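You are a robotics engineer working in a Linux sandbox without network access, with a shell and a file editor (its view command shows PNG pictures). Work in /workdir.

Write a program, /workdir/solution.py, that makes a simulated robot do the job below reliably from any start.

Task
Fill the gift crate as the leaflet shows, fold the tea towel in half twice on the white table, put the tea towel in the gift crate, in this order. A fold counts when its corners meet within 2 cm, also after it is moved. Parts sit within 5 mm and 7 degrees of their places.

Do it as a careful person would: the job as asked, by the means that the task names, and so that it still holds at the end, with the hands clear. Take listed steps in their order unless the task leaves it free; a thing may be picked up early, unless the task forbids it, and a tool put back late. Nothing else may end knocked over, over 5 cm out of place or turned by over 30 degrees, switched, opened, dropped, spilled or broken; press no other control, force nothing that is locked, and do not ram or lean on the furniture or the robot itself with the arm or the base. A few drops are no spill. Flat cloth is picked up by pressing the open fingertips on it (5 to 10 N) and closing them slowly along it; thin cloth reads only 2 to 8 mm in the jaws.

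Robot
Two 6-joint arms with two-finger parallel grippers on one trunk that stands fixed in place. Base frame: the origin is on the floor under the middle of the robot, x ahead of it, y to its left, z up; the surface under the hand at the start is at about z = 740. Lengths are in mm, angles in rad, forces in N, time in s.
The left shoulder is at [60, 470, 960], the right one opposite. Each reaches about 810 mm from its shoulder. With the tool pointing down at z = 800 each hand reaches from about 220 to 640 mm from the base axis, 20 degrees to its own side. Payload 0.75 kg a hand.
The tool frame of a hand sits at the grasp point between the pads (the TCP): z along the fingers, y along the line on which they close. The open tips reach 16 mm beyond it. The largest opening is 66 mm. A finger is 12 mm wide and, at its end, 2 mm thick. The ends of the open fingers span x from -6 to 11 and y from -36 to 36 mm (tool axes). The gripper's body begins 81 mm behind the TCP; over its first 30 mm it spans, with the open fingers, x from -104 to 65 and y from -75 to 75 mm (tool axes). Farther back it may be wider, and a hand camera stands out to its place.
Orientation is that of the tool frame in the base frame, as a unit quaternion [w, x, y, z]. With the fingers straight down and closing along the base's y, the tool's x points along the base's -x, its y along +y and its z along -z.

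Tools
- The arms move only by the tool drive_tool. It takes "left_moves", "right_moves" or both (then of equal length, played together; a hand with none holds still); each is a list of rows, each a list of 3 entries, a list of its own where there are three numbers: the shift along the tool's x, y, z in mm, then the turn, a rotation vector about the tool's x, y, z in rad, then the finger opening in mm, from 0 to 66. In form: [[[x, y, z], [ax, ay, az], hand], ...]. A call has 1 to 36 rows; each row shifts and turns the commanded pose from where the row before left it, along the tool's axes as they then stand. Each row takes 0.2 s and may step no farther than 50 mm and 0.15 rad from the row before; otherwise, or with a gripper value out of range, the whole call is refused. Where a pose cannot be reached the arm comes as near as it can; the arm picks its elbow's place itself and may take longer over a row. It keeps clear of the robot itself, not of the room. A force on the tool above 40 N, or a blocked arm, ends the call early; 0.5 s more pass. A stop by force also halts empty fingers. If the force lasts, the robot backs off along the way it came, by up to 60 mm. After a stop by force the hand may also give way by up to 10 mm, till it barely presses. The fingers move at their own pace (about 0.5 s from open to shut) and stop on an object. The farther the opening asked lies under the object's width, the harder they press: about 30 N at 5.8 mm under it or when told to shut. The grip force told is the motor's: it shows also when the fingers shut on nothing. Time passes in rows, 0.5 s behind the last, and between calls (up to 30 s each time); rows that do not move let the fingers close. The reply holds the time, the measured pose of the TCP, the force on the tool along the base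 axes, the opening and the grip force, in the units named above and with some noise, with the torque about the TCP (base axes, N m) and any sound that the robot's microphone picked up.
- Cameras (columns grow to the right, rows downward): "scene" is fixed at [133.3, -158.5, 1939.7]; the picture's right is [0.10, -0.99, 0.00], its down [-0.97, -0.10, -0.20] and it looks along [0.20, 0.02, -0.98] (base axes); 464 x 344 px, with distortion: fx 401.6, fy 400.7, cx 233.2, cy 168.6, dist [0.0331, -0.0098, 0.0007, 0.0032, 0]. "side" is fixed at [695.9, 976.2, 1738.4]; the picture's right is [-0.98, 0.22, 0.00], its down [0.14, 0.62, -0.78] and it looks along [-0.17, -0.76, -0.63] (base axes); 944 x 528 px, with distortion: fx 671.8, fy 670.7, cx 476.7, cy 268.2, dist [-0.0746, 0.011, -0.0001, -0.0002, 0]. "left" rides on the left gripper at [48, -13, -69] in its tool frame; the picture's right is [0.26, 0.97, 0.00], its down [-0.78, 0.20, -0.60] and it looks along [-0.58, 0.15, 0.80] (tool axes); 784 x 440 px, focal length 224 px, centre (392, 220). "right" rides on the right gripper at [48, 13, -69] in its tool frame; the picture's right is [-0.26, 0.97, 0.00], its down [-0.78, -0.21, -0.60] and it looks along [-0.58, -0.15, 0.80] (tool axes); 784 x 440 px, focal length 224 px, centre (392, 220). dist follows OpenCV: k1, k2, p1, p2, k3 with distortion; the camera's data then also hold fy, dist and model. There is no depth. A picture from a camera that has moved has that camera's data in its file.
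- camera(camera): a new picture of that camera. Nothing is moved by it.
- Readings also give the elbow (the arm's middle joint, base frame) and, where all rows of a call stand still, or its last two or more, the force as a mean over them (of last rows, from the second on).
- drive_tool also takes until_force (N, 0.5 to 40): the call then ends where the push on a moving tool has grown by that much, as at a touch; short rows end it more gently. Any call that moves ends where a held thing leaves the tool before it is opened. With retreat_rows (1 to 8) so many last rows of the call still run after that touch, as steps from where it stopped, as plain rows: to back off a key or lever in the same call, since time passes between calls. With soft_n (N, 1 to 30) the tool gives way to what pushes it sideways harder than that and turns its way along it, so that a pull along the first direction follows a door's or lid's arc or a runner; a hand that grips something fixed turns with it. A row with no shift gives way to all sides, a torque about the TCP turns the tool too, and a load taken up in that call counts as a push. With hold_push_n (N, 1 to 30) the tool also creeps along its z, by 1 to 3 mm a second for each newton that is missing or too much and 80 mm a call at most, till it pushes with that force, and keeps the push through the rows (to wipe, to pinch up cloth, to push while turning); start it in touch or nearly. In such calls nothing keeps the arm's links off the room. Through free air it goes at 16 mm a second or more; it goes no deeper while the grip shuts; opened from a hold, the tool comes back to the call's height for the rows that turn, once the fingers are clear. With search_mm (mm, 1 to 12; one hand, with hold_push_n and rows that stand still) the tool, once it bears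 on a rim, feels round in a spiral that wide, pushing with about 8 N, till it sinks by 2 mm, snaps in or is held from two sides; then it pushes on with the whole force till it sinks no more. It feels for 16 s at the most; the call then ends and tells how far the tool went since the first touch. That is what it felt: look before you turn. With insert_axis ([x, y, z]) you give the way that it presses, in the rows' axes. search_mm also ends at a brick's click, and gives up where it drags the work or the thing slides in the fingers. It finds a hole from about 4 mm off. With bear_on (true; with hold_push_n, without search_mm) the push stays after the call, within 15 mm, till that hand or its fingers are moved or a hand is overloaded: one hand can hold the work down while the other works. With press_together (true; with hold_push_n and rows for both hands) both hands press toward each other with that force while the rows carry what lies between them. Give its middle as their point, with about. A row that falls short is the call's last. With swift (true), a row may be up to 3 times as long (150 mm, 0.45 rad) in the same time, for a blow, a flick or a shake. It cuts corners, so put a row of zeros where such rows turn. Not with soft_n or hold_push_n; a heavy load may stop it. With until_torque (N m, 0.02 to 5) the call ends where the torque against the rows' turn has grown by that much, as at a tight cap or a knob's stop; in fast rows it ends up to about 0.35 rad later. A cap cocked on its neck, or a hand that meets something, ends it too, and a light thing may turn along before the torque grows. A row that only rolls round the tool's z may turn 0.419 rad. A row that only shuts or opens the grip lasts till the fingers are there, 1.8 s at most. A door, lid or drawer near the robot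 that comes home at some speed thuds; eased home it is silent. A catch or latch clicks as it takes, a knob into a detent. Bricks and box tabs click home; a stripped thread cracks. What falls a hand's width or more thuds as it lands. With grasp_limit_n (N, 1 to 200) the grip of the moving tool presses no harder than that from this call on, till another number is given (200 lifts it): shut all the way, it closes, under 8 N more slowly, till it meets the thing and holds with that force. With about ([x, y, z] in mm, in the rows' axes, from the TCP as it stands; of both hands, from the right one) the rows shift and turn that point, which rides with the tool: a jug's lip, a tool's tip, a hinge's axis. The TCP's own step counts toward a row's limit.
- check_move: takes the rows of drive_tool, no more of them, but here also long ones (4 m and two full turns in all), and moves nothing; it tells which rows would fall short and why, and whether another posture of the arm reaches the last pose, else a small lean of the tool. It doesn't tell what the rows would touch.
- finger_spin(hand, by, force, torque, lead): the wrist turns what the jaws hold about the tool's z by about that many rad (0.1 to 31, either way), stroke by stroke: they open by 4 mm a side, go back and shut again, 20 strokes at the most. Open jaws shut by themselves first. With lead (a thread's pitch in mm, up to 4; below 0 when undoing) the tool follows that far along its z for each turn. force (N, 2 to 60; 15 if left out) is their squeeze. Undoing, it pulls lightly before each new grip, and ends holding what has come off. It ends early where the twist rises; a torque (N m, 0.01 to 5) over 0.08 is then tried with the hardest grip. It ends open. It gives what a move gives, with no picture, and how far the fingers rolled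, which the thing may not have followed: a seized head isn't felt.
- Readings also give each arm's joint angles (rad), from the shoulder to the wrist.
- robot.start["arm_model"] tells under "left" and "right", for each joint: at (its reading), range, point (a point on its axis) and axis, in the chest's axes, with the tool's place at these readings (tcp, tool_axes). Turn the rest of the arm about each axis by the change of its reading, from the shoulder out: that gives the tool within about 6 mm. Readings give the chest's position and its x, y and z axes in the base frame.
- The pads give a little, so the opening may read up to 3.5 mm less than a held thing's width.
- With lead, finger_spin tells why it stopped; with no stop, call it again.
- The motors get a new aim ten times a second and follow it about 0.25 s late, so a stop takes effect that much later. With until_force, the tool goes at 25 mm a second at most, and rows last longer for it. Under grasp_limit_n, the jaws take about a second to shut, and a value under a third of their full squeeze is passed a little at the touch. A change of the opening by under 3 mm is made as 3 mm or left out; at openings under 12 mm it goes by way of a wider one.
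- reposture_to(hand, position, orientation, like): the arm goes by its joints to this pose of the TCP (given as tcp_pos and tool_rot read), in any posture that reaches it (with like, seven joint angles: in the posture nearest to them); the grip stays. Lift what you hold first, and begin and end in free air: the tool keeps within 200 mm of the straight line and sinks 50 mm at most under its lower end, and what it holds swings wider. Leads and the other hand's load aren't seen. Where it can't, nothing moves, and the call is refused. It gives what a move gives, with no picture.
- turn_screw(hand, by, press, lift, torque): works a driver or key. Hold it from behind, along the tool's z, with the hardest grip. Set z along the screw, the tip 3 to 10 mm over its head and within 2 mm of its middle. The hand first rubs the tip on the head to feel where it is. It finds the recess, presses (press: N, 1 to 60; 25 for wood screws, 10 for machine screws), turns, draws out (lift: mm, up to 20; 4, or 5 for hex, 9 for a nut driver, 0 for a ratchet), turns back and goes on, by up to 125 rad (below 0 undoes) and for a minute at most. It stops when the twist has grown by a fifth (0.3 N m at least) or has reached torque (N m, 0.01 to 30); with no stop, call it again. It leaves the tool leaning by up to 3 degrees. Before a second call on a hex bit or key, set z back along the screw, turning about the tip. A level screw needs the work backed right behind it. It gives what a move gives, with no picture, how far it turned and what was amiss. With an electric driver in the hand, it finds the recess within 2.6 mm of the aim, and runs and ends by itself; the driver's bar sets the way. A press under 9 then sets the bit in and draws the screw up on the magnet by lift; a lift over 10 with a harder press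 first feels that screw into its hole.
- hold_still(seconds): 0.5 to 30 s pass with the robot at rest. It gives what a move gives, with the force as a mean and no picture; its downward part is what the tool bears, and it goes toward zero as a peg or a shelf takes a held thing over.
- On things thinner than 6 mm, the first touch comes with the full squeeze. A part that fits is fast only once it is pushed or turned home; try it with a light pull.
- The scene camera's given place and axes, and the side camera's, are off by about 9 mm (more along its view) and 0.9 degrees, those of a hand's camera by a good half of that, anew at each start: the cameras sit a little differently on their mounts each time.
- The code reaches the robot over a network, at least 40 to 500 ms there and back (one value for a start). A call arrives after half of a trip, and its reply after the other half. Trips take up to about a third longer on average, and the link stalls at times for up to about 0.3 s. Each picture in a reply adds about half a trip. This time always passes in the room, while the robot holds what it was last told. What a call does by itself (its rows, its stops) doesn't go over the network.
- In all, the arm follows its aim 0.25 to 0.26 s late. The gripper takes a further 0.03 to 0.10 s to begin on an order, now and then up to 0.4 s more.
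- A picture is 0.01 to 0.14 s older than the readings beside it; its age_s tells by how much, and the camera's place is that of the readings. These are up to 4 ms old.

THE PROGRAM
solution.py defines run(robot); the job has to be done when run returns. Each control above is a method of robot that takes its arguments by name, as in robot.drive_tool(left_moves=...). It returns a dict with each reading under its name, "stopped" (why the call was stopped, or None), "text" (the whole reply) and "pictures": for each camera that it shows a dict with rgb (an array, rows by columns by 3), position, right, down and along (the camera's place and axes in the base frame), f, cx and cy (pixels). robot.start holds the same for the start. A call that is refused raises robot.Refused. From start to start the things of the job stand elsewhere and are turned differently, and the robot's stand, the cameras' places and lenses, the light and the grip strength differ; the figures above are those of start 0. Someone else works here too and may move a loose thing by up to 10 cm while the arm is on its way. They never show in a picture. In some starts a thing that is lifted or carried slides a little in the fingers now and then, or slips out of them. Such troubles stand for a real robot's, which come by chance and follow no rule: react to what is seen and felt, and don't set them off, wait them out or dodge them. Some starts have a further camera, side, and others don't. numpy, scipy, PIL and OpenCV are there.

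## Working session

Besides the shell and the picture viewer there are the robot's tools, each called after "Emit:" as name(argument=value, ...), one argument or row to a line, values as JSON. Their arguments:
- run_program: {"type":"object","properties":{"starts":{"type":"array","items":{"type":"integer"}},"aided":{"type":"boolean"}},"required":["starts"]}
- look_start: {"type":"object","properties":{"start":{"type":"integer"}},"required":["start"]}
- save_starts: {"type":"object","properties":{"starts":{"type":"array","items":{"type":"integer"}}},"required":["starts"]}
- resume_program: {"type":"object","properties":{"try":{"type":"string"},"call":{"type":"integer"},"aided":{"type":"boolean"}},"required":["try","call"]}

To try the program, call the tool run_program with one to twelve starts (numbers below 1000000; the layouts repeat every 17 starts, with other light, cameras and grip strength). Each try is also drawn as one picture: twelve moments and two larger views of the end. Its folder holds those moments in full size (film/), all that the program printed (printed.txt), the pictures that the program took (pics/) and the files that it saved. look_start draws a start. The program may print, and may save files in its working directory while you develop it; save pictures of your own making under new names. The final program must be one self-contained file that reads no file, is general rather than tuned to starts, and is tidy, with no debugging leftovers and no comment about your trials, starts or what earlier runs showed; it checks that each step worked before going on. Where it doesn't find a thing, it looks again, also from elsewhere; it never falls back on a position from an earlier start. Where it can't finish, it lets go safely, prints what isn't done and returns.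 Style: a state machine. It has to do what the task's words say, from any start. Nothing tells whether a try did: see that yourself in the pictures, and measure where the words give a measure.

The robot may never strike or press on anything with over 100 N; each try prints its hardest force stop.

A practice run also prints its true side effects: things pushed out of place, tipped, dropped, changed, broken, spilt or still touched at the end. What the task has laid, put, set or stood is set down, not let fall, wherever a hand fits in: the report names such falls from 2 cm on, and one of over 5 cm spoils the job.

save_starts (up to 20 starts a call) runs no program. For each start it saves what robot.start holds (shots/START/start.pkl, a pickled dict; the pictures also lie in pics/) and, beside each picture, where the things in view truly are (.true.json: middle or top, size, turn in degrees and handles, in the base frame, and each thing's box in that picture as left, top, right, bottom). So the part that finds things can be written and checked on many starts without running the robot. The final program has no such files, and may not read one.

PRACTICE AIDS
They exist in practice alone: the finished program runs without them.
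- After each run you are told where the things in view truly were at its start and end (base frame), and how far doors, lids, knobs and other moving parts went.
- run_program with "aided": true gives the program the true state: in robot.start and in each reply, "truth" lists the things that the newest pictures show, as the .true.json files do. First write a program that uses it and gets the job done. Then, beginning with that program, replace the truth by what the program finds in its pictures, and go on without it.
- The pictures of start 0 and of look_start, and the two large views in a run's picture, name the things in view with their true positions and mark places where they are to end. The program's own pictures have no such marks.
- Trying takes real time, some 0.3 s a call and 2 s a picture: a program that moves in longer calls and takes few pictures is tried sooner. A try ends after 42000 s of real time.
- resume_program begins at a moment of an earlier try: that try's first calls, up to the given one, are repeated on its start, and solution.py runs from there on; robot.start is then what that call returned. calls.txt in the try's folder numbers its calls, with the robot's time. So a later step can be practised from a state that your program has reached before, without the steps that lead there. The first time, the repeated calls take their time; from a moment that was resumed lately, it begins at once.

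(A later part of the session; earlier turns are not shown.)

```bash
cd /workdir; cat src/i_towel.py
```

```text
# --------------------------------------------------------------------------
# The tea towel. It is lifted by its corners so that its own weight straightens it.
# --------------------------------------------------------------------------

TOWEL_WIDTH, TOWEL_LENGTH = 300.0, 380.0
DIAGONAL = math.hypot(TOWEL_WIDTH, TOWEL_LENGTH)
NIP = vec(8, 0, 16.5)  # where the fingertips hold cloth, in the tool frame
AJAR = 36.0  # the usual opening before a pinch
CLOTH = 1.1  # the least opening that cloth gives

Corner = collections.namedtuple("Corner", "tip inward blunt", defaults=[0.0])
# The fingers meet at `point`. One of them may stand there from the start, while the other begins
# in the direction `away` from it, and `drop` lower: on the bare table, to push several layers up.
Pinch = collections.namedtuple("Pinch", "point yaws opening away drop", defaults=[vec(0, 0, 0), 0.0])
# Pinches of the left and the right hand, given along the two edges of a corner.
FLAT_PINCHES = Pinch(vec(21, 9, 0), [0], AJAR, EY), Pinch(vec(9, 21, 0), [math.pi / 2], AJAR, EX)
DOUBLE_PINCHES = Pinch(vec(36, 36, 0), [0], 48, -EY, 2.6), Pinch(vec(24, 28, 0), [0], 40, -EY, 2.6)
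STACK_PINCH = Pinch(vec(28, 44, 0), [math.pi], 56, -EY, 4.5)


def tips(arm):
    return apply(arm.pose, NIP)


def tips_at(point, R):
    return pose(point - R @ NIP, R)


def opened(T, pinch, opening):
    """The pose of a hand at an opening, if its fingers meet at T."""
    away, point = np.sign(T[:3, 1] @ pinch.away) * T[:3, 1], apply(T, NIP)
    roll = rot(pinch.drop / max(opening, 18) * np.cross(UP, away))
    return tips_at(point + roll @ away * max(opening, 4) / 2, roll @ T[:3, :3])


def at_corner(corner, pinch):
    yaw = heading(corner.inward) - math.pi / 4
    return pinch._replace(point=apply(level(corner.tip, yaw), pinch.point), yaws=np.add(pinch.yaws, yaw),
                          away=rot(yaw * UP) @ pinch.away)


def crossing(lines):
    """The point nearest to some lines, each given by two points, and how far the farthest passes from it."""
    across = [np.eye(3) - np.outer(unit(b - a), unit(b - a)) for a, b in lines]
    point = np.linalg.lstsq(sum(across), sum(M @ a for M, (a, _) in zip(across, lines)), rcond=None)[0]
    return point, max(norm(M @ (point - a)) for M, (a, _) in zip(across, lines))


def corner_of(points, outward):
    """The corner of a patch that lies farthest in a direction: the tightest right angle around it."""
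    tip = points[(points @ outward).argmax()]
    close = points[np.linalg.norm(points - tip, axis=1) < 60] - tip
    wedges = []
    for angle in heading(-close.mean(0)) + np.linspace(-0.5, 0.5, 41):
        normals = np.array([toward(angle - math.pi / 4), toward(angle + math.pi / 4)])
        apex = (close @ normals.T).max(0) @ normals
        wedges.append((norm(apex) + 5 * norm(toward(angle) + unit(close.mean(0))), apex, -toward(angle)))
    _, apex, inward = cheapest(wedges)
    return Corner(at_height(tip + apex * min(1, 6 / (norm(apex) + 1e-6)), TABLE), inward, norm(apex))


def squared(left, right):
    """The two corners of an edge, each pointing as that edge demands."""
    along = unit(left.tip - right.tip)
    return [corner._replace(inward=unit(np.cross(along, UP) - side * along)) for corner, side in ((left, 1), (right, -1))]


def lie_flat(corners, width):
    """Whether the corners of an edge are sharp and as far apart as they should be."""
    return abs(norm(corners[0].tip - corners[1].tip) - width) < 22 and max(corner.blunt for corner in corners) < 19


def glide(paths, goals, step):
    """Extend paths in step with each other: the fingertips go straight while the wrists turn evenly."""
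    rows = math.ceil(max(norm(gap(path.end, goals[path.arm]) * (1, 1, 1, 150, 150, 150)) for path in paths) / step + 0.01)
    return [path.glide(goals[path.arm], NIP, rows) for path in paths]


class Hands:
    """The two hands as they deal with cloth."""

    def __init__(self, bench):
        self.bench = bench
        self.left, self.right = bench.arms
        self.yaws = {}  # for each hand that holds the towel, how it is turned

    def hold_poses(self, arm, point, yaw, before):
        """(cost, pose) for the ways to hold the fingertips at a point."""
        way = heading(point - arm.shoulder)
        for lean, to, turn in itertools.product(np.arange(0, 1.45, 0.12), (way, way - 0.5, way + 0.5, yaw), (0, -0.4, 0.4)):
            T = tips_at(point, downward(yaw + turn, lean, to))
            yield arm.strain(T) + abs(lean - 0.35) + 5 * abs(turn) + 2 * norm(gap(before, T)[3:]), T

    def pinch_poses(self, arm, pinch):
        """(cost, pose) for the ways to have the fingertips meet on the table, best at one of the pinch's yaws."""
        for yaw, turn, lean in itertools.product(pinch.yaws, np.arange(-3, 4) * 0.2, np.arange(0.12, 1, 0.12)):
            T = tips_at(at_height(pinch.point, TABLE + 2 + pinch.drop / 2 + 3 * math.sin(lean)), downward(yaw + turn, lean))
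            above = shifted(opened(T, pinch, pinch.opening), 50 * UP)
            yield arm.strain(T) + arm.strain(above) / 3 + abs(lean - 0.4) + pinch.drop * lean + 8 * turn ** 2, T

    def choose(self, offers, before=None):
        """One pose from each arm's offers: the cheapest that keep clear of the room and of the other hand.

        The hands also keep clear of each other on their way from the poses `before`.
        """
        shape = hand(AJAR)
        obstacles = [(ROOM, pose(-20 * UP)), (STAND, pose())] + self.bench.things()
        obstacles += [(shape, arm.pose) for arm in self.bench.arms if arm not in offers]
        ranked = [sorted((option for option in offer if option[0] < math.inf), key=lambda option: option[0])
                  for offer in offers.values()]
        clear = [itertools.islice((option for option in options if clearance(shape, option[1], obstacles, 13) > 12), 40)
                 for options in ranked]

        def apart(poses, share=0.0):
            first, *others = [nudged(T, share * gap(T, earlier)) for T, earlier in zip(poses, before or poses)]
            return clearance(shape, first, [(shape, T) for T in others])
        for choice in sorted(itertools.product(*clear), key=lambda choice: sum(cost for cost, _ in choice)):
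            poses = [T for _, T in choice]
            if apart(poses) > 24 and min(apart(poses, 0.35), apart(poses, 0.65)) > 12:
                return dict(zip(offers, poses))
        raise Trouble("the hands cannot get there")

    def play(self, *paths):
        """Cloth that shifts in the fingers may stop a call, so go on for as long as they still feel it."""
        for _ in range(8):
            stopped = self.bench.run(*paths)
            if any(arm.width < CLOTH for arm in self.yaws):
                raise Trouble("it has left the fingers")
            if not stopped:
                return
            if "left the tool" not in stopped:
                break
        raise Trouble(stopped)

    def draw(self, *stops, step=28.0, rest=0):
        """Take the hands that hold the towel through stops, each a point for every such hand, the left first."""
        paths = [Path(arm) for arm in self.bench.arms if arm in self.yaws]
        for points in stops:
            begins = [apply(path.end, NIP) for path in paths]
            turns = [wrap(self.yaws[path.arm] + path.arm.outward * 0.7) - wrap(tool_yaw(path.end) + path.arm.outward * 0.7)
                     for path in paths]
            legs = math.ceil(max(*map(norm, np.subtract(points, begins) / 150), *map(abs, turns)) + 0.01)
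            for left in np.linspace(1, 0, legs + 1)[1:]:
                offers = {path.arm: self.hold_poses(path.arm, point + left * (begin - point),
                                                    self.yaws[path.arm] - left * turn, path.end)
                          for path, point, begin, turn in zip(paths, points, begins, turns)}
                glide(paths, self.choose(offers, [path.end for path in paths]), step)
        self.play(*(path.wait(rest) for path in paths))
        dbg('  drew', [path.arm.width for path in paths], *[tips(path.arm).round() for path in paths], '|', *own())  # DEV

    def aim(self, pinches):
        """For each arm, the pose at which its fingers meet in a pinch."""
        goals = self.choose({arm: self.pinch_poses(arm, pinch) for arm, pinch in pinches.items()})
        dbg('  aim', *[(arm.side, apply(T, NIP).round(), round(tool_yaw(T) / DEG), round(math.acos(-T[2, 2]) / DEG)) for arm, T in goals.items()])  # DEV
        return goals

    def hover(self, poses):
        self.play(*glide([Path(arm) for arm in poses], {arm: shifted(T, 18 * UP) for arm, T in poses.items()}, 16))

    def press_on(self, steps, depth):
        """Press the fingertips on the cloth, take each arm slowly through its (pose, opening) steps, and lift."""
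        self.hover({arm: stops[0][0] for arm, stops in steps.items()})
        self.bench.settle(*steps, tries=1)
        self.yaws = {arm: yaw for arm, yaw in self.yaws.items() if arm not in steps}
        paths = []
        for arm, ((first, _), *later) in steps.items():
            # A soft arm pushes straight down when it is sent down and back.
            push = depth * (0.57 * unit(at_height(arm.shoulder - first[:3, 3], 0)) - UP)
            paths.append(Path(arm).line(first, 5).by(push, 5))
            for i, (T, opening) in enumerate(later, 1):
                paths[-1].open(opening).add(shifted(T, push - 0.1 * i * UP))
        film(self, paths)  # DEV
        with contextlib.suppress(Trouble):  # thick cloth may push back too hard
            self.play(*paths)
        self.play(*(Path(path.arm).open(path.opening).wait(1) for path in paths if abs(path.arm.width - path.opening) > 12))
        dbg('  pressed', *[(arm.width, (tips(arm) - apply(s[-1][0], NIP)).round(), round(arm.force[2])) for arm, s in steps.items()], *own())  # DEV
        self.play(*(Path(arm).line(stops[-1][0], 10).by(30 * UP, 10) for arm, stops in steps.items()))

    def pinch(self, pinches, depth=7.0):
        """Pinch the cloth up. The hands that catch it are noted in `yaws`."""
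        goals = self.aim(pinches)
        steps = {arm: [(opened(goals[arm], pinch, opening), opening) for opening in (*np.arange(pinch.opening, 13, -4), 0)]
                 for arm, pinch in pinches.items()}
        for arm, ((T, opening), *_) in reversed(steps.items()):
            self.bench.go(arm, shifted(T, 55 * UP), opening)
        self.press_on(steps, depth)
        self.yaws.update({arm: tool_yaw(T) for arm, T in goals.items() if arm.width > CLOTH})
        [self.bench.look(arm) for arm in goals]; dbg('  lifted', [arm.width for arm in goals], *own())  # DEV

    def unpinch(self, pinches):
        """Set the cloth down and open the fingers under pressure, which smooths the pinches out."""
        goals = self.aim(pinches)
        self.press_on({arm: [(opened(goals[arm], pinch._replace(drop=0), opening), opening)
                             for opening in (0, *np.arange(14, pinch.opening + 7, 5))] for arm, pinch in pinches.items()}, 3.0)
        self.play(*(Path(arm).line(backed(arm.goal, 50), 25) for arm in goals))
        [self.bench.look(arm) for arm in goals]; dbg('FOLDED', *own(), gaps())  # DEV

    def release(self, *arms):
        self.yaws = {arm: yaw for arm, yaw in self.yaws.items() if arm not in arms}
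        away = {arm: unit(UP - 2 * arm.goal[:3, 2]) for arm in arms}
        self.play(*(Path(arm).open(AJAR).wait(1).by(24 * away[arm], 8).by(45 * away[arm], 25) for arm in arms))

    def stretch(self, most):
        """Move the hands apart until the cloth holds them back, or are `most` apart. Gives the length between them."""
        def apart(poses):
            return apply(poses[0], NIP) - apply(poses[1], NIP)
        lags = []
        while True:
            told = apart([arm.goal for arm in self.bench.arms])
            span = norm(apart([arm.pose for arm in self.bench.arms]))
            lags.append(norm(told) - span)
            if norm(told) > most - 5 or lags[-1] > min(lags) + 10:
                dbg('  stretch', span, np.round(lags), self.left.force, self.right.force, *own())  # DEV
                return span
            more = min(22, most - norm(told)) / 2
            self.play(*(Path(arm).by(arm.outward * more * unit(told)) for arm in self.bench.arms))

    def facing(self, arm, point, distance, aside, lean):
        """A pose with the fingertips some way before a point in the air, about `aside` from the arm's own way."""
        offers = []
        for turn, more in itertools.product((0, -0.2, 0.2, -0.4, 0.4), (0, -0.15, 0.15, -0.3, 0.3)):
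            way = heading(point - arm.shoulder) - arm.outward * aside + turn
            T = tips_at(point - distance * toward(way), downward(way, lean + more))
            offers.append((arm.strain(T) + 5 * abs(turn) + 5 * abs(more), T))
        return self.choose({arm: offers})[arm]

    def lowest_in(self, arm, guess):
        """The eye of a hand's camera, and the point beside a guess in whose line the towel's lowest corner hangs."""
        view = self.bench.look(arm)
        rows, columns = np.nonzero(self.bench.towel_pixels(view))
        points = view.on_plane(np.c_[columns, rows], guess, at_height(guess - view.eye, 0))
        points = points[np.linalg.norm((points - guess)[:, :2], axis=1) < 150]
        if len(points) < 100:
            raise Trouble("it does not hang from the hand")
        return view.eye, points[np.linalg.norm(points - points[points[:, 2].argmin()], axis=1) < 32].mean(0)

    def catch(self, holder, taker):
        """Take the lowest corner of the hanging towel, found from three sides. Tells whether that worked."""
        bench, sights = self.bench, []
        point = at_height(tips(holder), TABLE + 170)
        for distance, rise, aside, lean in ((170, -20, 0, 0.8), (120, -50, -0.55, 0.8), (120, -50, 0.55, 0.8), (60, -8, 0.55, 1.2)):
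            bench.go(taker, self.facing(taker, point + rise * UP, distance, aside, lean), OPEN)
            sights.append(self.lowest_in(taker, point))
            point, miss = crossing(sights[-3:]) if len(sights) > 1 else (sights[0][1], 0)
            if norm((point - tips(holder))[:2]) > 150 or point[2] < TABLE + 60:
                return False
        dbg('  lowest', point.round(), miss, 'true', (min(own(), key=lambda c: c[2]) - point).round())  # DEV
        T = backed(tips_at(point, taker.goal[:3, :3]), -12)
        if miss > 15 or taker.strain(T) == math.inf:
            return False
        self.play(Path(taker).line(T, 15))
        bench.settle(taker, within=3, tries=1)
        self.play(Path(taker).open(0).wait(1))
        bench.look(taker); dbg('  caught', taker.width, *own())  # DEV
        if taker.width < CLOTH:
            self.play(Path(taker).open(OPEN).line(backed(T, 80), 30))
            return False
        self.yaws[taker] = tool_yaw(T)
        return True


class Folder(Hands):
    def __init__(self, bench):
        super().__init__(bench)
        self.site = None  # the middle of the line on which the corners are to lie, along the table's near edge
        self.swaps = self.flips = 0  # how often the towel has gone from hand to hand, and from end to end
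        self.span = None  # the length of cloth between the hands
        self.corners = None  # the two near corners of the towel where it lies, the left first
        self.pinches = {}  # for each hand that has pinched a flat corner, how

    def abreast(self, x, y, height, apart=None):
        return [self.site + (x, y + side * (apart or self.span) / 2, height) for side in (1, -1)]

    def farthest(self, x, y):
        """How far, up to x, both hands can go beyond the site."""
        x = min(x, 580 - self.site[0])
        while max(norm((point - arm.shoulder)[:2]) for arm, point in zip(self.bench.arms, self.abreast(x, y, 0))) > 700:
            x -= 10
        return x

    def patch(self, view):
        points = self.bench.towel_points(view)
        if len(points) < 300:
            raise Trouble("the towel is not to be seen")
        return points

    def corner_in(self, view, expected, reach=110.0):
        """The corner that a view shows near an expected one, and whether all around its tip is in sight."""
        points = self.bench.towel_points(view, near(pose(expected.tip), reach + 12), 1.0)
        if len(points) < 300:
            return expected, False
        found = corner_of(points, -expected.inward)
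        around = found.tip + [6 * toward(angle) for angle in range(6)]
        clear = view.shows(around).all() and abs(found.tip - expected.tip).max() < reach
        blur = 1.3 * norm(found.tip - view.eye) / view.focal[0]
        found = found._replace(tip=found.tip + blur * found.inward)
        dbg('  corner', view.arm and view.arm.side, clear, found.tip[:2].round(), round(heading(found.inward) / DEG), round(found.blunt), 'true', (min(own(), key=lambda c: norm(c - found.tip)) - found.tip).round())  # DEV
        return found, clear

    def find_corner(self, arm, corner, reach=110.0):
        """Look closely for the corner that is expected to lie like this one."""
        seen = corner
        for distance in (200, 300, 220):
            view = self.bench.peek(arm, seen.tip, distance, lean=0.2)
            seen, clear = self.corner_in(view, Corner(seen.tip, corner.inward), reach)
            if clear:
                return seen
        raise Trouble("a corner is not to be seen")

    def make_room(self):
        """Choose where to fold, and move the empty block off that place."""
        bench = self.bench
        x = bench.edges[0] + 40
        fixed, loose = (ndimage.distance_transform_edt(bench.free_space(things)[FLOOR[:, 0, 0] > x - 35] > 0) * CELL
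                        for things in (bench.things(bench.block), [(BLOCK, bench.block.pose)]))

        def margin(room, y):
            return room[:round(270 / CELL), abs(FLOOR[0, :, 1] - y) < TOWEL_WIDTH / 2].min()

        def cost(y):
            stretch = norm(self.right.shoulder[:2] - (x + TOWEL_LENGTH / 2, y - TOWEL_WIDTH / 2))
            return (abs(y - 100) / 150 + 4 * ramp(stretch, 640, 720) ** 2
                    + 6 * ramp(margin(fixed, y), 70, 10) ** 2 + 2 * ramp(margin(loose, y), 60, 25))
        y = min(range(70, 260, 10), key=cost)
        self.site = vec(x, y, TABLE)
        dbg('site', self.site, margin(fixed, y), margin(loose, y))  # DEV
        return State.MOVE_BLOCK if margin(loose, y) < 30 else State.LIFT_TOWEL

    def lift_towel(self):
        """Take the heap by the part that sticks out most."""
        bench = self.bench
        bench.park()
        middle = self.patch(bench.look()).mean(0)
        arm = self.left if middle[1] > 0 else self.right
        self.swaps, self.flips, self.pinches = 0, 0, {}
        for attempt in range(4):
            points = self.patch(bench.peek(arm, middle - 30 * EX, 330, lean=0.05))
            middle = points.mean(0)
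            room = at_floor(bench.free_space(bench.things()), points)
            end = points[np.argmax(np.linalg.norm(points - middle, axis=1) + 3 * np.minimum(room, 25)
                                   - 0.3 * np.linalg.norm(points - arm.shoulder, axis=1))]
            inward = unit(points[np.linalg.norm(points - end, axis=1) < 50].mean(0) - end)
            bench.heap = None
            self.pinch({arm: Pinch(end + (26 + 8 * attempt) * inward, range(6), 40 + 8 * attempt)}, 4 + 2 * attempt)
            if self.yaws:
                self.draw([at_height(middle, TABLE + 220)], step=35)
                return State.TAKE_DIAGONAL
        raise Trouble("the fingers do not catch it")

    def take_diagonal(self):
        """Let the towel hang from one hand and take its lowest corner with the other, until they hold a diagonal."""
        bench = self.bench
        (holder,) = self.yaws
        taker, x, y = bench.other(holder), 360 - self.site[0], 50 - self.site[1]
        self.swaps += 1
        for yaw in (1, 2.3, -0.3, 1.7, 0.4, 1) * (self.swaps < 6):
            self.yaws[holder] = -holder.outward * yaw
            self.draw([self.site + (x, y, DIAGONAL + 105)], step=35, rest=3)
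            if self.catch(holder, taker):
                break
        else:
            raise Trouble("the fingers do not catch it")
        self.draw(self.abreast(x, y, 330, min(norm(tips(holder) - tips(taker)) - 25, DIAGONAL - 80)), step=35)
        self.span = self.stretch(DIAGONAL - 45) - 15
        if self.span > TOWEL_LENGTH - 10 and (taker is self.right or self.swaps > 1):
            return State.TAKE_EDGE
        slope = self.span / 2.2 * unit((0, 1, -holder.outward))
        self.draw([self.site + (x, y, 280) + side * slope for side in (1, -1)], step=35)
        self.release(holder)
        bench.withdraw(holder, vec(0, 120 * holder.outward, 40), 40)
        return State.TAKE_DIAGONAL

    def lay(self, y, hanging):
        """Let the towel down in front of the table and draw it over the edge, so that its end trails flat.

        Gives a view from above."""
        gap_x = max(-110, 180 - self.site[0])
        far = self.farthest(0.8 * hanging, y)
        height = hanging * (math.sqrt(0.02 + 1.35 * (1 - far / hanging)) - 0.14)
        for x, z, step, rest in ((0, 45, 32, 0), (gap_x, 40, 14, 4), (gap_x, -45, 20, 0)):
            left, right = self.abreast(x, y, hanging + z)
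            left[0] = max(left[0], 180 + 90 * ramp(left[1], 300, 400))  # clear of its own shoulder
            self.draw([left, right], step=step, rest=rest)
        self.draw(self.abreast(20, y, height), self.abreast(far, y, height), step=22)
        for _ in range(3):
            view = self.bench.look()
            lack = self.site[0] - np.percentile(self.patch(view)[:, 0], 0.2)
            dbg('  laid', far, height, lack)  # DEV
            if lack < 20 or height > hanging - 70:
                break
            height += min(lack, 45)
            self.draw(self.abreast(far, y, height), step=15)
        return view

    def lay_end(self, y, width, hanging):
        """Lay the lower end of the hanging towel down, and find its corners. Tells whether they lie flat."""
        view = self.lay(y, hanging)
        x = np.percentile(self.patch(view)[:, 0], 3) - self.site[0]
        seen = [self.corner_in(view, corner) for corner in squared(*(Corner(tip, EX) for tip in self.abreast(x, y, 0, width)))]
        self.corners = squared(*(corner for corner, _ in seen))
        return lie_flat(self.corners, width)

    def take_edge(self):
        """Held along its diagonal, the towel trails its other two corners over the table. Pinch the right one."""
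        y = self.span / 2 - 130
        points = self.patch(self.lay(y, TOWEL_WIDTH * TOWEL_LENGTH / DIAGONAL))
        inward = unit((1, 0.4, 0))
        peak = Corner(points[(points @ inward).argmin()], inward)
        self.draw([vec(tips(self.left)[0], self.site[1] + 175, TABLE + 45), tips(self.right)])
        self.release(self.left)
        for extra in (0, 6, 12):
            peak = self.find_corner(self.left, Corner(peak.tip, inward), 60)
            yaws = heading(peak.inward) + vec(-135, -45, 45, 135) * DEG
            self.pinch({self.left: Pinch(peak.tip + (33 + extra) * peak.inward, yaws, 34 + extra)})
            if self.left in self.yaws:
                break
        else:
            raise Trouble("the fingers do not catch it")
        self.yaws = {self.left: max(-1.6, self.yaws[self.left] - 0.8), self.right: 0.9}
        self.draw([at_height(tips(arm), TABLE + 200) for arm in self.bench.arms], self.abreast(100, 0, TOWEL_LENGTH, 205))
        self.span = self.stretch(TOWEL_WIDTH - 30) - 10
        return State.SPREAD

    def spread(self):
        """Lay the towel's lower end down. Unless all four corners are fit for the fold, take it by that end next."""
        if self.lay_end(0, TOWEL_WIDTH, TOWEL_LENGTH - 15) and self.pinches:
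            return State.FIRST_FOLD
        far = self.farthest(240, 0)
        self.draw(self.abreast(far, 0, 70), self.abreast(far - 35, 0, 22))
        self.release(*self.bench.arms)
        self.flips += 1
        if self.flips > 4 or abs(norm(self.corners[0].tip - self.corners[1].tip) - TOWEL_WIDTH + 30) > 70:
            raise Trouble("it does not lie flat")
        return State.TAKE_END

    def take_corners(self, corners, pinches):
        """Pinch the two corners of an edge, with a wider bite where that fails, and note how they are held."""
        for extra in (0, 3, 6):
            todo = {}
            for arm, corner, pinch in zip(self.bench.arms, corners, pinches):
                if arm not in self.yaws:
                    self.pinches[arm] = pinch._replace(point=pinch.point + (extra, extra, 0), opening=pinch.opening + 2 * extra)
                    todo[arm] = at_corner(self.find_corner(arm, corner, 60) if extra else corner, self.pinches[arm])
            self.pinch(todo)
            if len(self.yaws) == 2:
                self.span = norm(tips(self.left) - tips(self.right))
                return
        raise Trouble("the fingers do not catch it")

    def meeting(self, corners, short=0.0):
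        """The pinches that put the held corners on these, or `short` of them."""
        shift = short * unit(corners[0].inward + corners[1].inward)
        return {arm: at_corner(corner._replace(tip=corner.tip + shift), self.pinches[arm])
                for arm, corner in zip(self.bench.arms, corners)}

    def take_end(self):
        corners = squared(*map(self.find_corner, self.bench.arms, self.corners))
        self.take_corners(corners, FLAT_PINCHES)
        if not lie_flat(corners, TOWEL_WIDTH):
            self.pinches = {}
        self.draw(self.abreast(90, 0, 250), self.abreast(80, 0, TOWEL_LENGTH + 10), step=32)
        return State.SPREAD

    def fold(self, width, length):
        """Bring the held corners onto those that lie, and check the size of what is left."""
        bench, hanging = self.bench, length / 2
        middle = (self.corners[0].tip + self.corners[1].tip) / 2 - self.site
        self.draw(self.abreast(self.farthest(middle[0] + 0.9 * hanging, middle[1]), middle[1], 0.6 * hanging),
                  self.abreast(middle[0] + 90, middle[1], 55), step=18)
        self.hover(self.aim(self.meeting(self.corners, 18)))
        seen = [self.corner_in(bench.look(arm), corner, 22) for arm, corner in zip(bench.arms, self.corners)]
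        self.corners = squared(*(close if clear else rough for (close, clear), rough in zip(seen, self.corners)))
        self.unpinch(self.meeting(self.corners))
        bench.park()
        sides = sorted(cv2.minAreaRect(self.patch(bench.look())[:, :2].astype(np.float32))[1])
        dbg('  sides', sides)  # DEV
        if abs(np.subtract(sides, (hanging + 10, width + 5))).max() > 28:
            raise Trouble("the fold is not even")

    def first_fold(self):
        self.fold(TOWEL_WIDTH, TOWEL_LENGTH)
        return State.TURN_TOWEL

    def turn_towel(self):
        """Lift the folded towel by its right end, and give it a quarter turn in the air."""
        left, right = self.corners
        spine = Corner(right.tip + unit(left.inward + right.inward) * TOWEL_LENGTH / 2, -left.inward)
        right, spine = ends = squared(*(self.find_corner(self.right, corner) for corner in (right, spine)))
        self.take_corners(ends, DOUBLE_PINCHES)
        middle = (right.tip + spine.tip) / 2 + (0, 110, TOWEL_WIDTH + 25)
        half = (tips(self.left) - tips(self.right)) * (0.5, 0.5, 0)
        for turn in (0, *[(math.pi / 2 - heading(half) % (2 * math.pi)) / 3] * 3):
            self.yaws, half = {arm: yaw + turn for arm, yaw in self.yaws.items()}, rot(turn * UP) @ half
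            self.draw([middle + half, middle - half])
        [self.bench.look(arm) for arm in self.bench.arms]; side_view()  # DEV
        return State.SECOND_FOLD

    def second_fold(self):
        y = max(-55, 20 - self.site[1])
        for _ in range(2):
            if self.lay_end(y, TOWEL_LENGTH / 2 - 6, TOWEL_WIDTH - 30):
                break
        self.fold(TOWEL_LENGTH / 2, TOWEL_WIDTH)
        return State.STOW

    def stow(self):
        """Take the folded towel by its four corners, and draw it over the rim into the crate."""
        bench, arm = self.bench, self.right
        corner = self.find_corner(arm, self.corners[0])._replace(inward=self.corners[0].inward)
        self.pinch({arm: at_corner(corner, STACK_PINCH)})
        if not self.yaws:
            raise Trouble("the fingers do not catch it")
        self.draw([corner.tip + 110 * corner.inward + 130 * UP], [corner.tip + 140 * corner.inward + 290 * UP], step=22)
        bench.look(arm); bench.peek(self.left, tips(arm) - 100 * UP, 350, lean=1.0); side_view()  # DEV
        self.yaws[arm] = heading(bench.crate[:3, 0]) - 0.5
        self.draw([apply(bench.crate, (-95, -125, 290))], step=22, rest=3)
        self.draw([apply(bench.crate, (-95, -125, 215))], [apply(bench.crate, (-30, -75, 160))], step=16)
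        bench.look(arm); bench.look()  # DEV
        self.yaws[arm] += 0.5
        self.draw([apply(bench.crate, (40, -15, 80))], [apply(bench.crate, (72, 12, 24))], step=16)
        bench.look(arm)  # DEV
        self.release(arm)
        bench.look(arm); bench.peek(arm, apply(bench.crate, (0, -30, 0)), 260); dbg('STOWED', *apply(inv(bench.crate), own()).round(), gaps())  # DEV
        return State.INSPECT

    def rescue_towel(self):
        """Put down what the hands still hold, and begin anew."""
        self.yaws = {arm: yaw for arm, yaw in self.yaws.items() if arm.width > CLOTH}
        for arm in self.bench.arms:
            if arm not in self.yaws:
                self.release(arm)
                self.bench.move(self.bench.aside(arm))
        if self.yaws:
            apart = 140 if len(self.yaws) > 1 else 1
            self.draw(*(self.abreast(x, -30, z, apart)[:len(self.yaws)] for x, z in ((170, 400), (150, 250), (40, 45))))
            self.release(*self.yaws)
        return State.LIFT_TOWEL
```

```bash
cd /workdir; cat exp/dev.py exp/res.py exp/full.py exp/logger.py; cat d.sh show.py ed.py
```

```text
NAMES = {'red jar': 'rhubarb sauce jar', 'purple jar': 'chia jam jar', 'yellow jar': 'maple syrup jar', 'green jar': 'chutney jar', 'divider': 'crate divider', 'spoon': 'jam spoon', 'dipper': 'syrup dipper'}
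def g6(g): return np.r_[g[:3], g[3:] / DEG].round(1)
def gs(g): return '%s/%d/w%d' % (apply(g.tool, TIP).round(), round(math.acos(-g.tool[2, 2]) / DEG), g.width)
def err(part, T):
    t = LOG.truth.get(NAMES.get(part.name))
    if not t: return '--'
    return np.r_[apply(T, part.model.high * UP / 2) - t['centre'], wrap(heading(T[:3, 0]) / DEG - t['yaw'], 180) * (part.turns is TWOFOLD), math.acos(min(1, T[2, 2])) / DEG, t['tilt']].round(1)
def seat_err(part):
    t, c = LOG.truth.get(NAMES.get(part.name)), LOG.truth.get('gift crate')
    if not t: return '--'
    C = level(at_height(c['centre'], 740), c['yaw'] * DEG)
    return np.r_[apply(inv(C @ part.home), t['centre']) - part.model.high * UP / 2, wrap(t['yaw'] - c['yaw'], 180), t['tilt']].round(1)
def rel_err(b, part, T):
    t, c = LOG.truth.get(NAMES.get(part.name)), LOG.truth.get('gift crate')
    if not t: return '--'
    return (apply(inv(b.crate) @ T, part.model.high * UP / 2) - apply(inv(level(at_height(c['centre'], 740), c['yaw'] * DEG)), t['centre'])).round(1)
def own(): return np.array(LOG.truth['tea towel']['own_corners'])
def gaps(): C = own(); return [int(norm(C[i] - C[j])) for i, j in ((0, 3), (1, 2), (0, 1), (2, 3), (0, 2), (1, 3))]
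def checkpoint(job):
    "save what is needed to resume"
    b = job.bench
    dbg('==', job.state.name)
    d = dict(state=job.state.name, err=[o.error for o in (b.scene, b.left, b.right)], seat=[a.seat for a in b.arms],
             arm=[(a.command, a.opening, a.aim, a.trim, a.play) for a in b.arms], crate=b.crate if CRATE in b.marks else None,
             fix=list(b.fixtures.values()), heap=b.heap and b.heap.parts[0], edges=b.edges,
             parts=[dict(p.__dict__, model=None, grips=None, turns=None, arm=p.arm and p.arm.side, grip=p.grip and p.grips.index(p.grip)) for p in b.parts + [b.block]],
             part=job.packer.part and job.packer.part.name,
             folder={k: [tuple(c) for c in v] if k == 'corners' and v else v for k, v in job.folder.__dict__.items() if k not in ('bench', 'left', 'right', 'yaws', 'pinches')}, pinches={a.side: tuple(y) for a, y in job.folder.pinches.items()}, yaws={a.side: y for a, y in job.folder.yaws.items()})
    _cps[LOG.n] = d; _pk.dump(_cps, open('cp.pkl', 'wb'))
_cps = {}
def restore(robot, run, n):
    d = _pk.load(open('/workdir/runs/%s/cp.pkl' % run, 'rb'))[n]
    now = robot.start
    first = _pk.load(open('/workdir/shots/0/start.pkl', 'rb'))
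    robot.start = first; job = Job(robot); b = job.bench; robot.start = dict(now, pictures=now.get('pictures') or {})
    b.survey = Survey()
    for o, e, s in zip((b.scene, b.left, b.right), d['err'], (SCENE_SPREAD, ARM_SPREAD, ARM_SPREAD)):
        o.error = e; b.survey.register(o, s); b.survey.add([o], lambda x, e=e, s=s: (x - e) / s * 30)
    for a, s, c in zip(b.arms, d['seat'], d['arm']):
        a.read(now if 'left_tcp_pos' in now else robot.hold_still(seconds=0.5)); a.seat = s; a.command, a.opening, a.aim, a.trim, a.play = c
    b.marks[CRATE] = m = b.survey.landmark(d['crate']); b.survey.add([m], lambda e: e / vec(.5, .5, .003))
    b.fixtures = dict(zip((HOLDER, LEAFLET), d['fix'])); b.heap = None if d['heap'] is None else Solid(d['heap']); b.edges = d['edges']
    for p, q in zip(b.parts + [b.block], d['parts']):
        p.__dict__.update({k: v for k, v in q.items() if k in ('pose', 'last', 'in_hand', 'packed', 'home')})
        p.arm = q['arm'] and getattr(b, q['arm']); p.grip = None if q['grip'] is None else p.grips[min(q['grip'], len(p.grips) - 1)]
        if p.name == d['part']: job.packer.part = p
    job.folder.__dict__.update(d['folder']); job.folder.yaws = {getattr(b, k): v for k, v in d['yaws'].items()}
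    job.folder.corners = [Corner(*c) for c in d['folder'].get('corners') or []]
    job.folder.pinches = {getattr(b, k): Pinch(*v) for k, v in d.get('pinches', {}).items()}
    for (k, (T, w)), p in zip(sorted(d.get('grips', {}).items()), FLAT_PINCHES):
        job.folder.pinches[getattr(b, k)] = p._replace(point=vec(1, 1, 0) * (6 + w / 2) - p.away * w / 2, opening=w)
    job.state = State[d['state']]
    return job
def guarded(f):
    try: f()
    except Exception as e:
        import traceback; dbg(traceback.format_exc()); print(repr(e)[:200])
def auto_restore(robot):
    import glob
    now = robot.start
    for fn in sorted(glob.glob('/workdir/runs/*/cp.pkl'))[::-1]:
        cps = _pk.load(open(fn, 'rb')); f = open(fn.replace('cp.pkl', 'log.pkl'), 'rb'); last = hit = None
        while True:
            try: n, name, kw, r, t = _pk.load(f)
            except Exception: break
            last = r if 'left_tcp_pos' in r else last
            if n in cps and abs(last['time_s'] - now.get('time_s', last['time_s'])) < 4:
                if 'left_tcp_pos' not in now: now = robot.start = robot.hold_still(seconds=0.5)
                if all(norm(np.subtract(last[k], now[k])) < 1.2 for k in ('left_tcp_pos', 'right_tcp_pos')):
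                    hit = n
        if hit is not None: dbg('restored', fn, hit); job = restore(robot, fn.split('/')[-2], hit); job.bench.look(); return job
FILM = 0
def film(f, paths):
    "play a pinch in pieces, with pictures"
    if FILM and len(paths[0].rows) > 13:
        for k in (7, 4, 3):
            heads = []
            for p in paths: h = copy.copy(p); h.rows, p.rows = p.rows[:k], p.rows[k:] or p.rows[-1:]; heads.append(h)
            f.play(*heads); [f.bench.look(p.arm) for p in paths]; dbg('   film', *[(p.arm.width, tips(p.arm).round(1), round(p.arm.force[2])) for p in paths], *own())
def side_view():
    with contextlib.suppress(Exception): LOG.camera(camera='side')

def run(robot):
    guarded(lambda: auto_restore(robot).run())

def run(robot):
    guarded(lambda: Job(robot).run())

import pickle as _pk, time as _time
np.set_printoptions(precision=2, suppress=True, linewidth=200)
class _Log:
    def __init__(s, robot):
        s._r = robot; s.start = robot.start; s.Refused = robot.Refused; s.n = 0
        s.f = open('log.pkl', 'wb'); s.t0 = _time.time(); s.truth = {}; s.now = 0
        import os; os.makedirs('im', exist_ok=True)
        s._put('start', {}, robot.start)
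    def _put(s, name, kw, r):
        d = dict(r); d['pictures'] = {}
        s.now = r.get('time_s', s.now)
        for t in r.get('truth') or []: s.truth[t['name'] + ('_top' if 'top' in t else '')] = t
        for c, p in (r.get('pictures') or {}).items():
            fn = 'im/%03d_%s.png' % (s.n, c); cv2.imwrite(fn, np.ascontiguousarray(p['rgb'][..., ::-1]))
            d['pictures'][c] = dict(p, rgb=fn)
        _pk.dump((s.n, name, kw, d, _time.time() - s.t0), s.f); s.f.flush()
    def __getattr__(s, name):
        def call(**kw):
            r = getattr(s._r, name)(**kw); s.n += 1; s._put(name, kw, r); return r
        return call
_run = run
def run(robot):
    global LOG
    LOG = _Log(robot); print('began', _time.strftime('%H:%M:%S'))
    try: _run(LOG)
    finally: print('ended', _time.strftime('%H:%M:%S'), 'real', round(_time.time() - LOG.t0), 'cpu', round(_time.process_time()), 'sim', LOG.now)
_dbg = None
def dbg(*a):
    global _dbg
    if _dbg is None: _dbg = open('dbg.txt', 'w')
    print('[%d %.0fs]' % (LOG.n, LOG.now), *[round(float(x), 2) if isinstance(x, (float, np.floating)) else x for x in a], file=_dbg, flush=True)
_views = []
_look = Rig.look
def _look2(self, arm=None, alone=False):
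    v = _look(self, arm, alone); v.n = LOG.n
    _views.append((LOG.n, v.placed, v.owner, v.T.copy(), np.packbits(v.hidden > 0), None if arm is None else arm.pose)); return v
Rig.look = _look2
_run2 = run
def run(robot):
    try: _run2(robot)
    finally: _pk.dump({n: (pl(o.error), T, h, P) for n, pl, o, T, h, P in _views}, open('views.pkl', 'wb'))
#!/bin/bash
# d.sh RUN [grep -v pattern] : compact debug log
grep -v '^    \|^  File\|Traceback' /workdir/runs/$1/dbg.txt | sed 's/  */ /g; s/\[ /[/g; s/ \]/]/g; s/-0\. /0 /g; s/\. / /g; s/\.\]/]/g' | sed 's/np.float64//g; s/array//g; s/\.,//g' | grep -v "${2:-XXXX}"
"show.py run ncols scale pat1 pat2 ... : grid of logged pictures"
import sys;from lib0 import *
run,nc,k=sys.argv[1],int(sys.argv[2]),float(sys.argv[3]);ims=[]
for p in sys.argv[4:]:
    if '_start' in p: run=p;continue
    fs=sorted(glob.glob(f'runs/{run}/im/*.png'))
    a,_,c=p.partition(':');lo,_,hi=a.partition('-');hi=hi or lo
    for f in fs:
        n=f.split('/')[-1]
        if int(lo)<=int(n.split('_')[0])<=int(hi) and c in n:
            im=rd(f);im=np.clip(im*min(2,200/np.percentile(im,90)),0,255).astype(np.uint8);im=up(im,k*440/im.shape[0]);cv2.putText(im,n[:-4],(3,15),0,.5,(255,255,0),1);ims.append(im)
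save('tmp/a.png',grid(ims,nc))
def sub(f,a,b):
    f='/workdir/src/'+f+'.py' if '.' not in f else f
    s=open(f).read(); assert a in s,(f,a); open(f,'w').write(s.replace(a,b))
def cut(f,a,b,new):
    "replace from a up to (not including) b; b=None: to the end"
    f='/workdir/src/'+f+'.py' if '.' not in f else f
    s=open(f).read(); i=s.index(a); j=s.index(b,i+1) if b else len(s); open(f,'w').write(s[:i]+new+s[j:])
```

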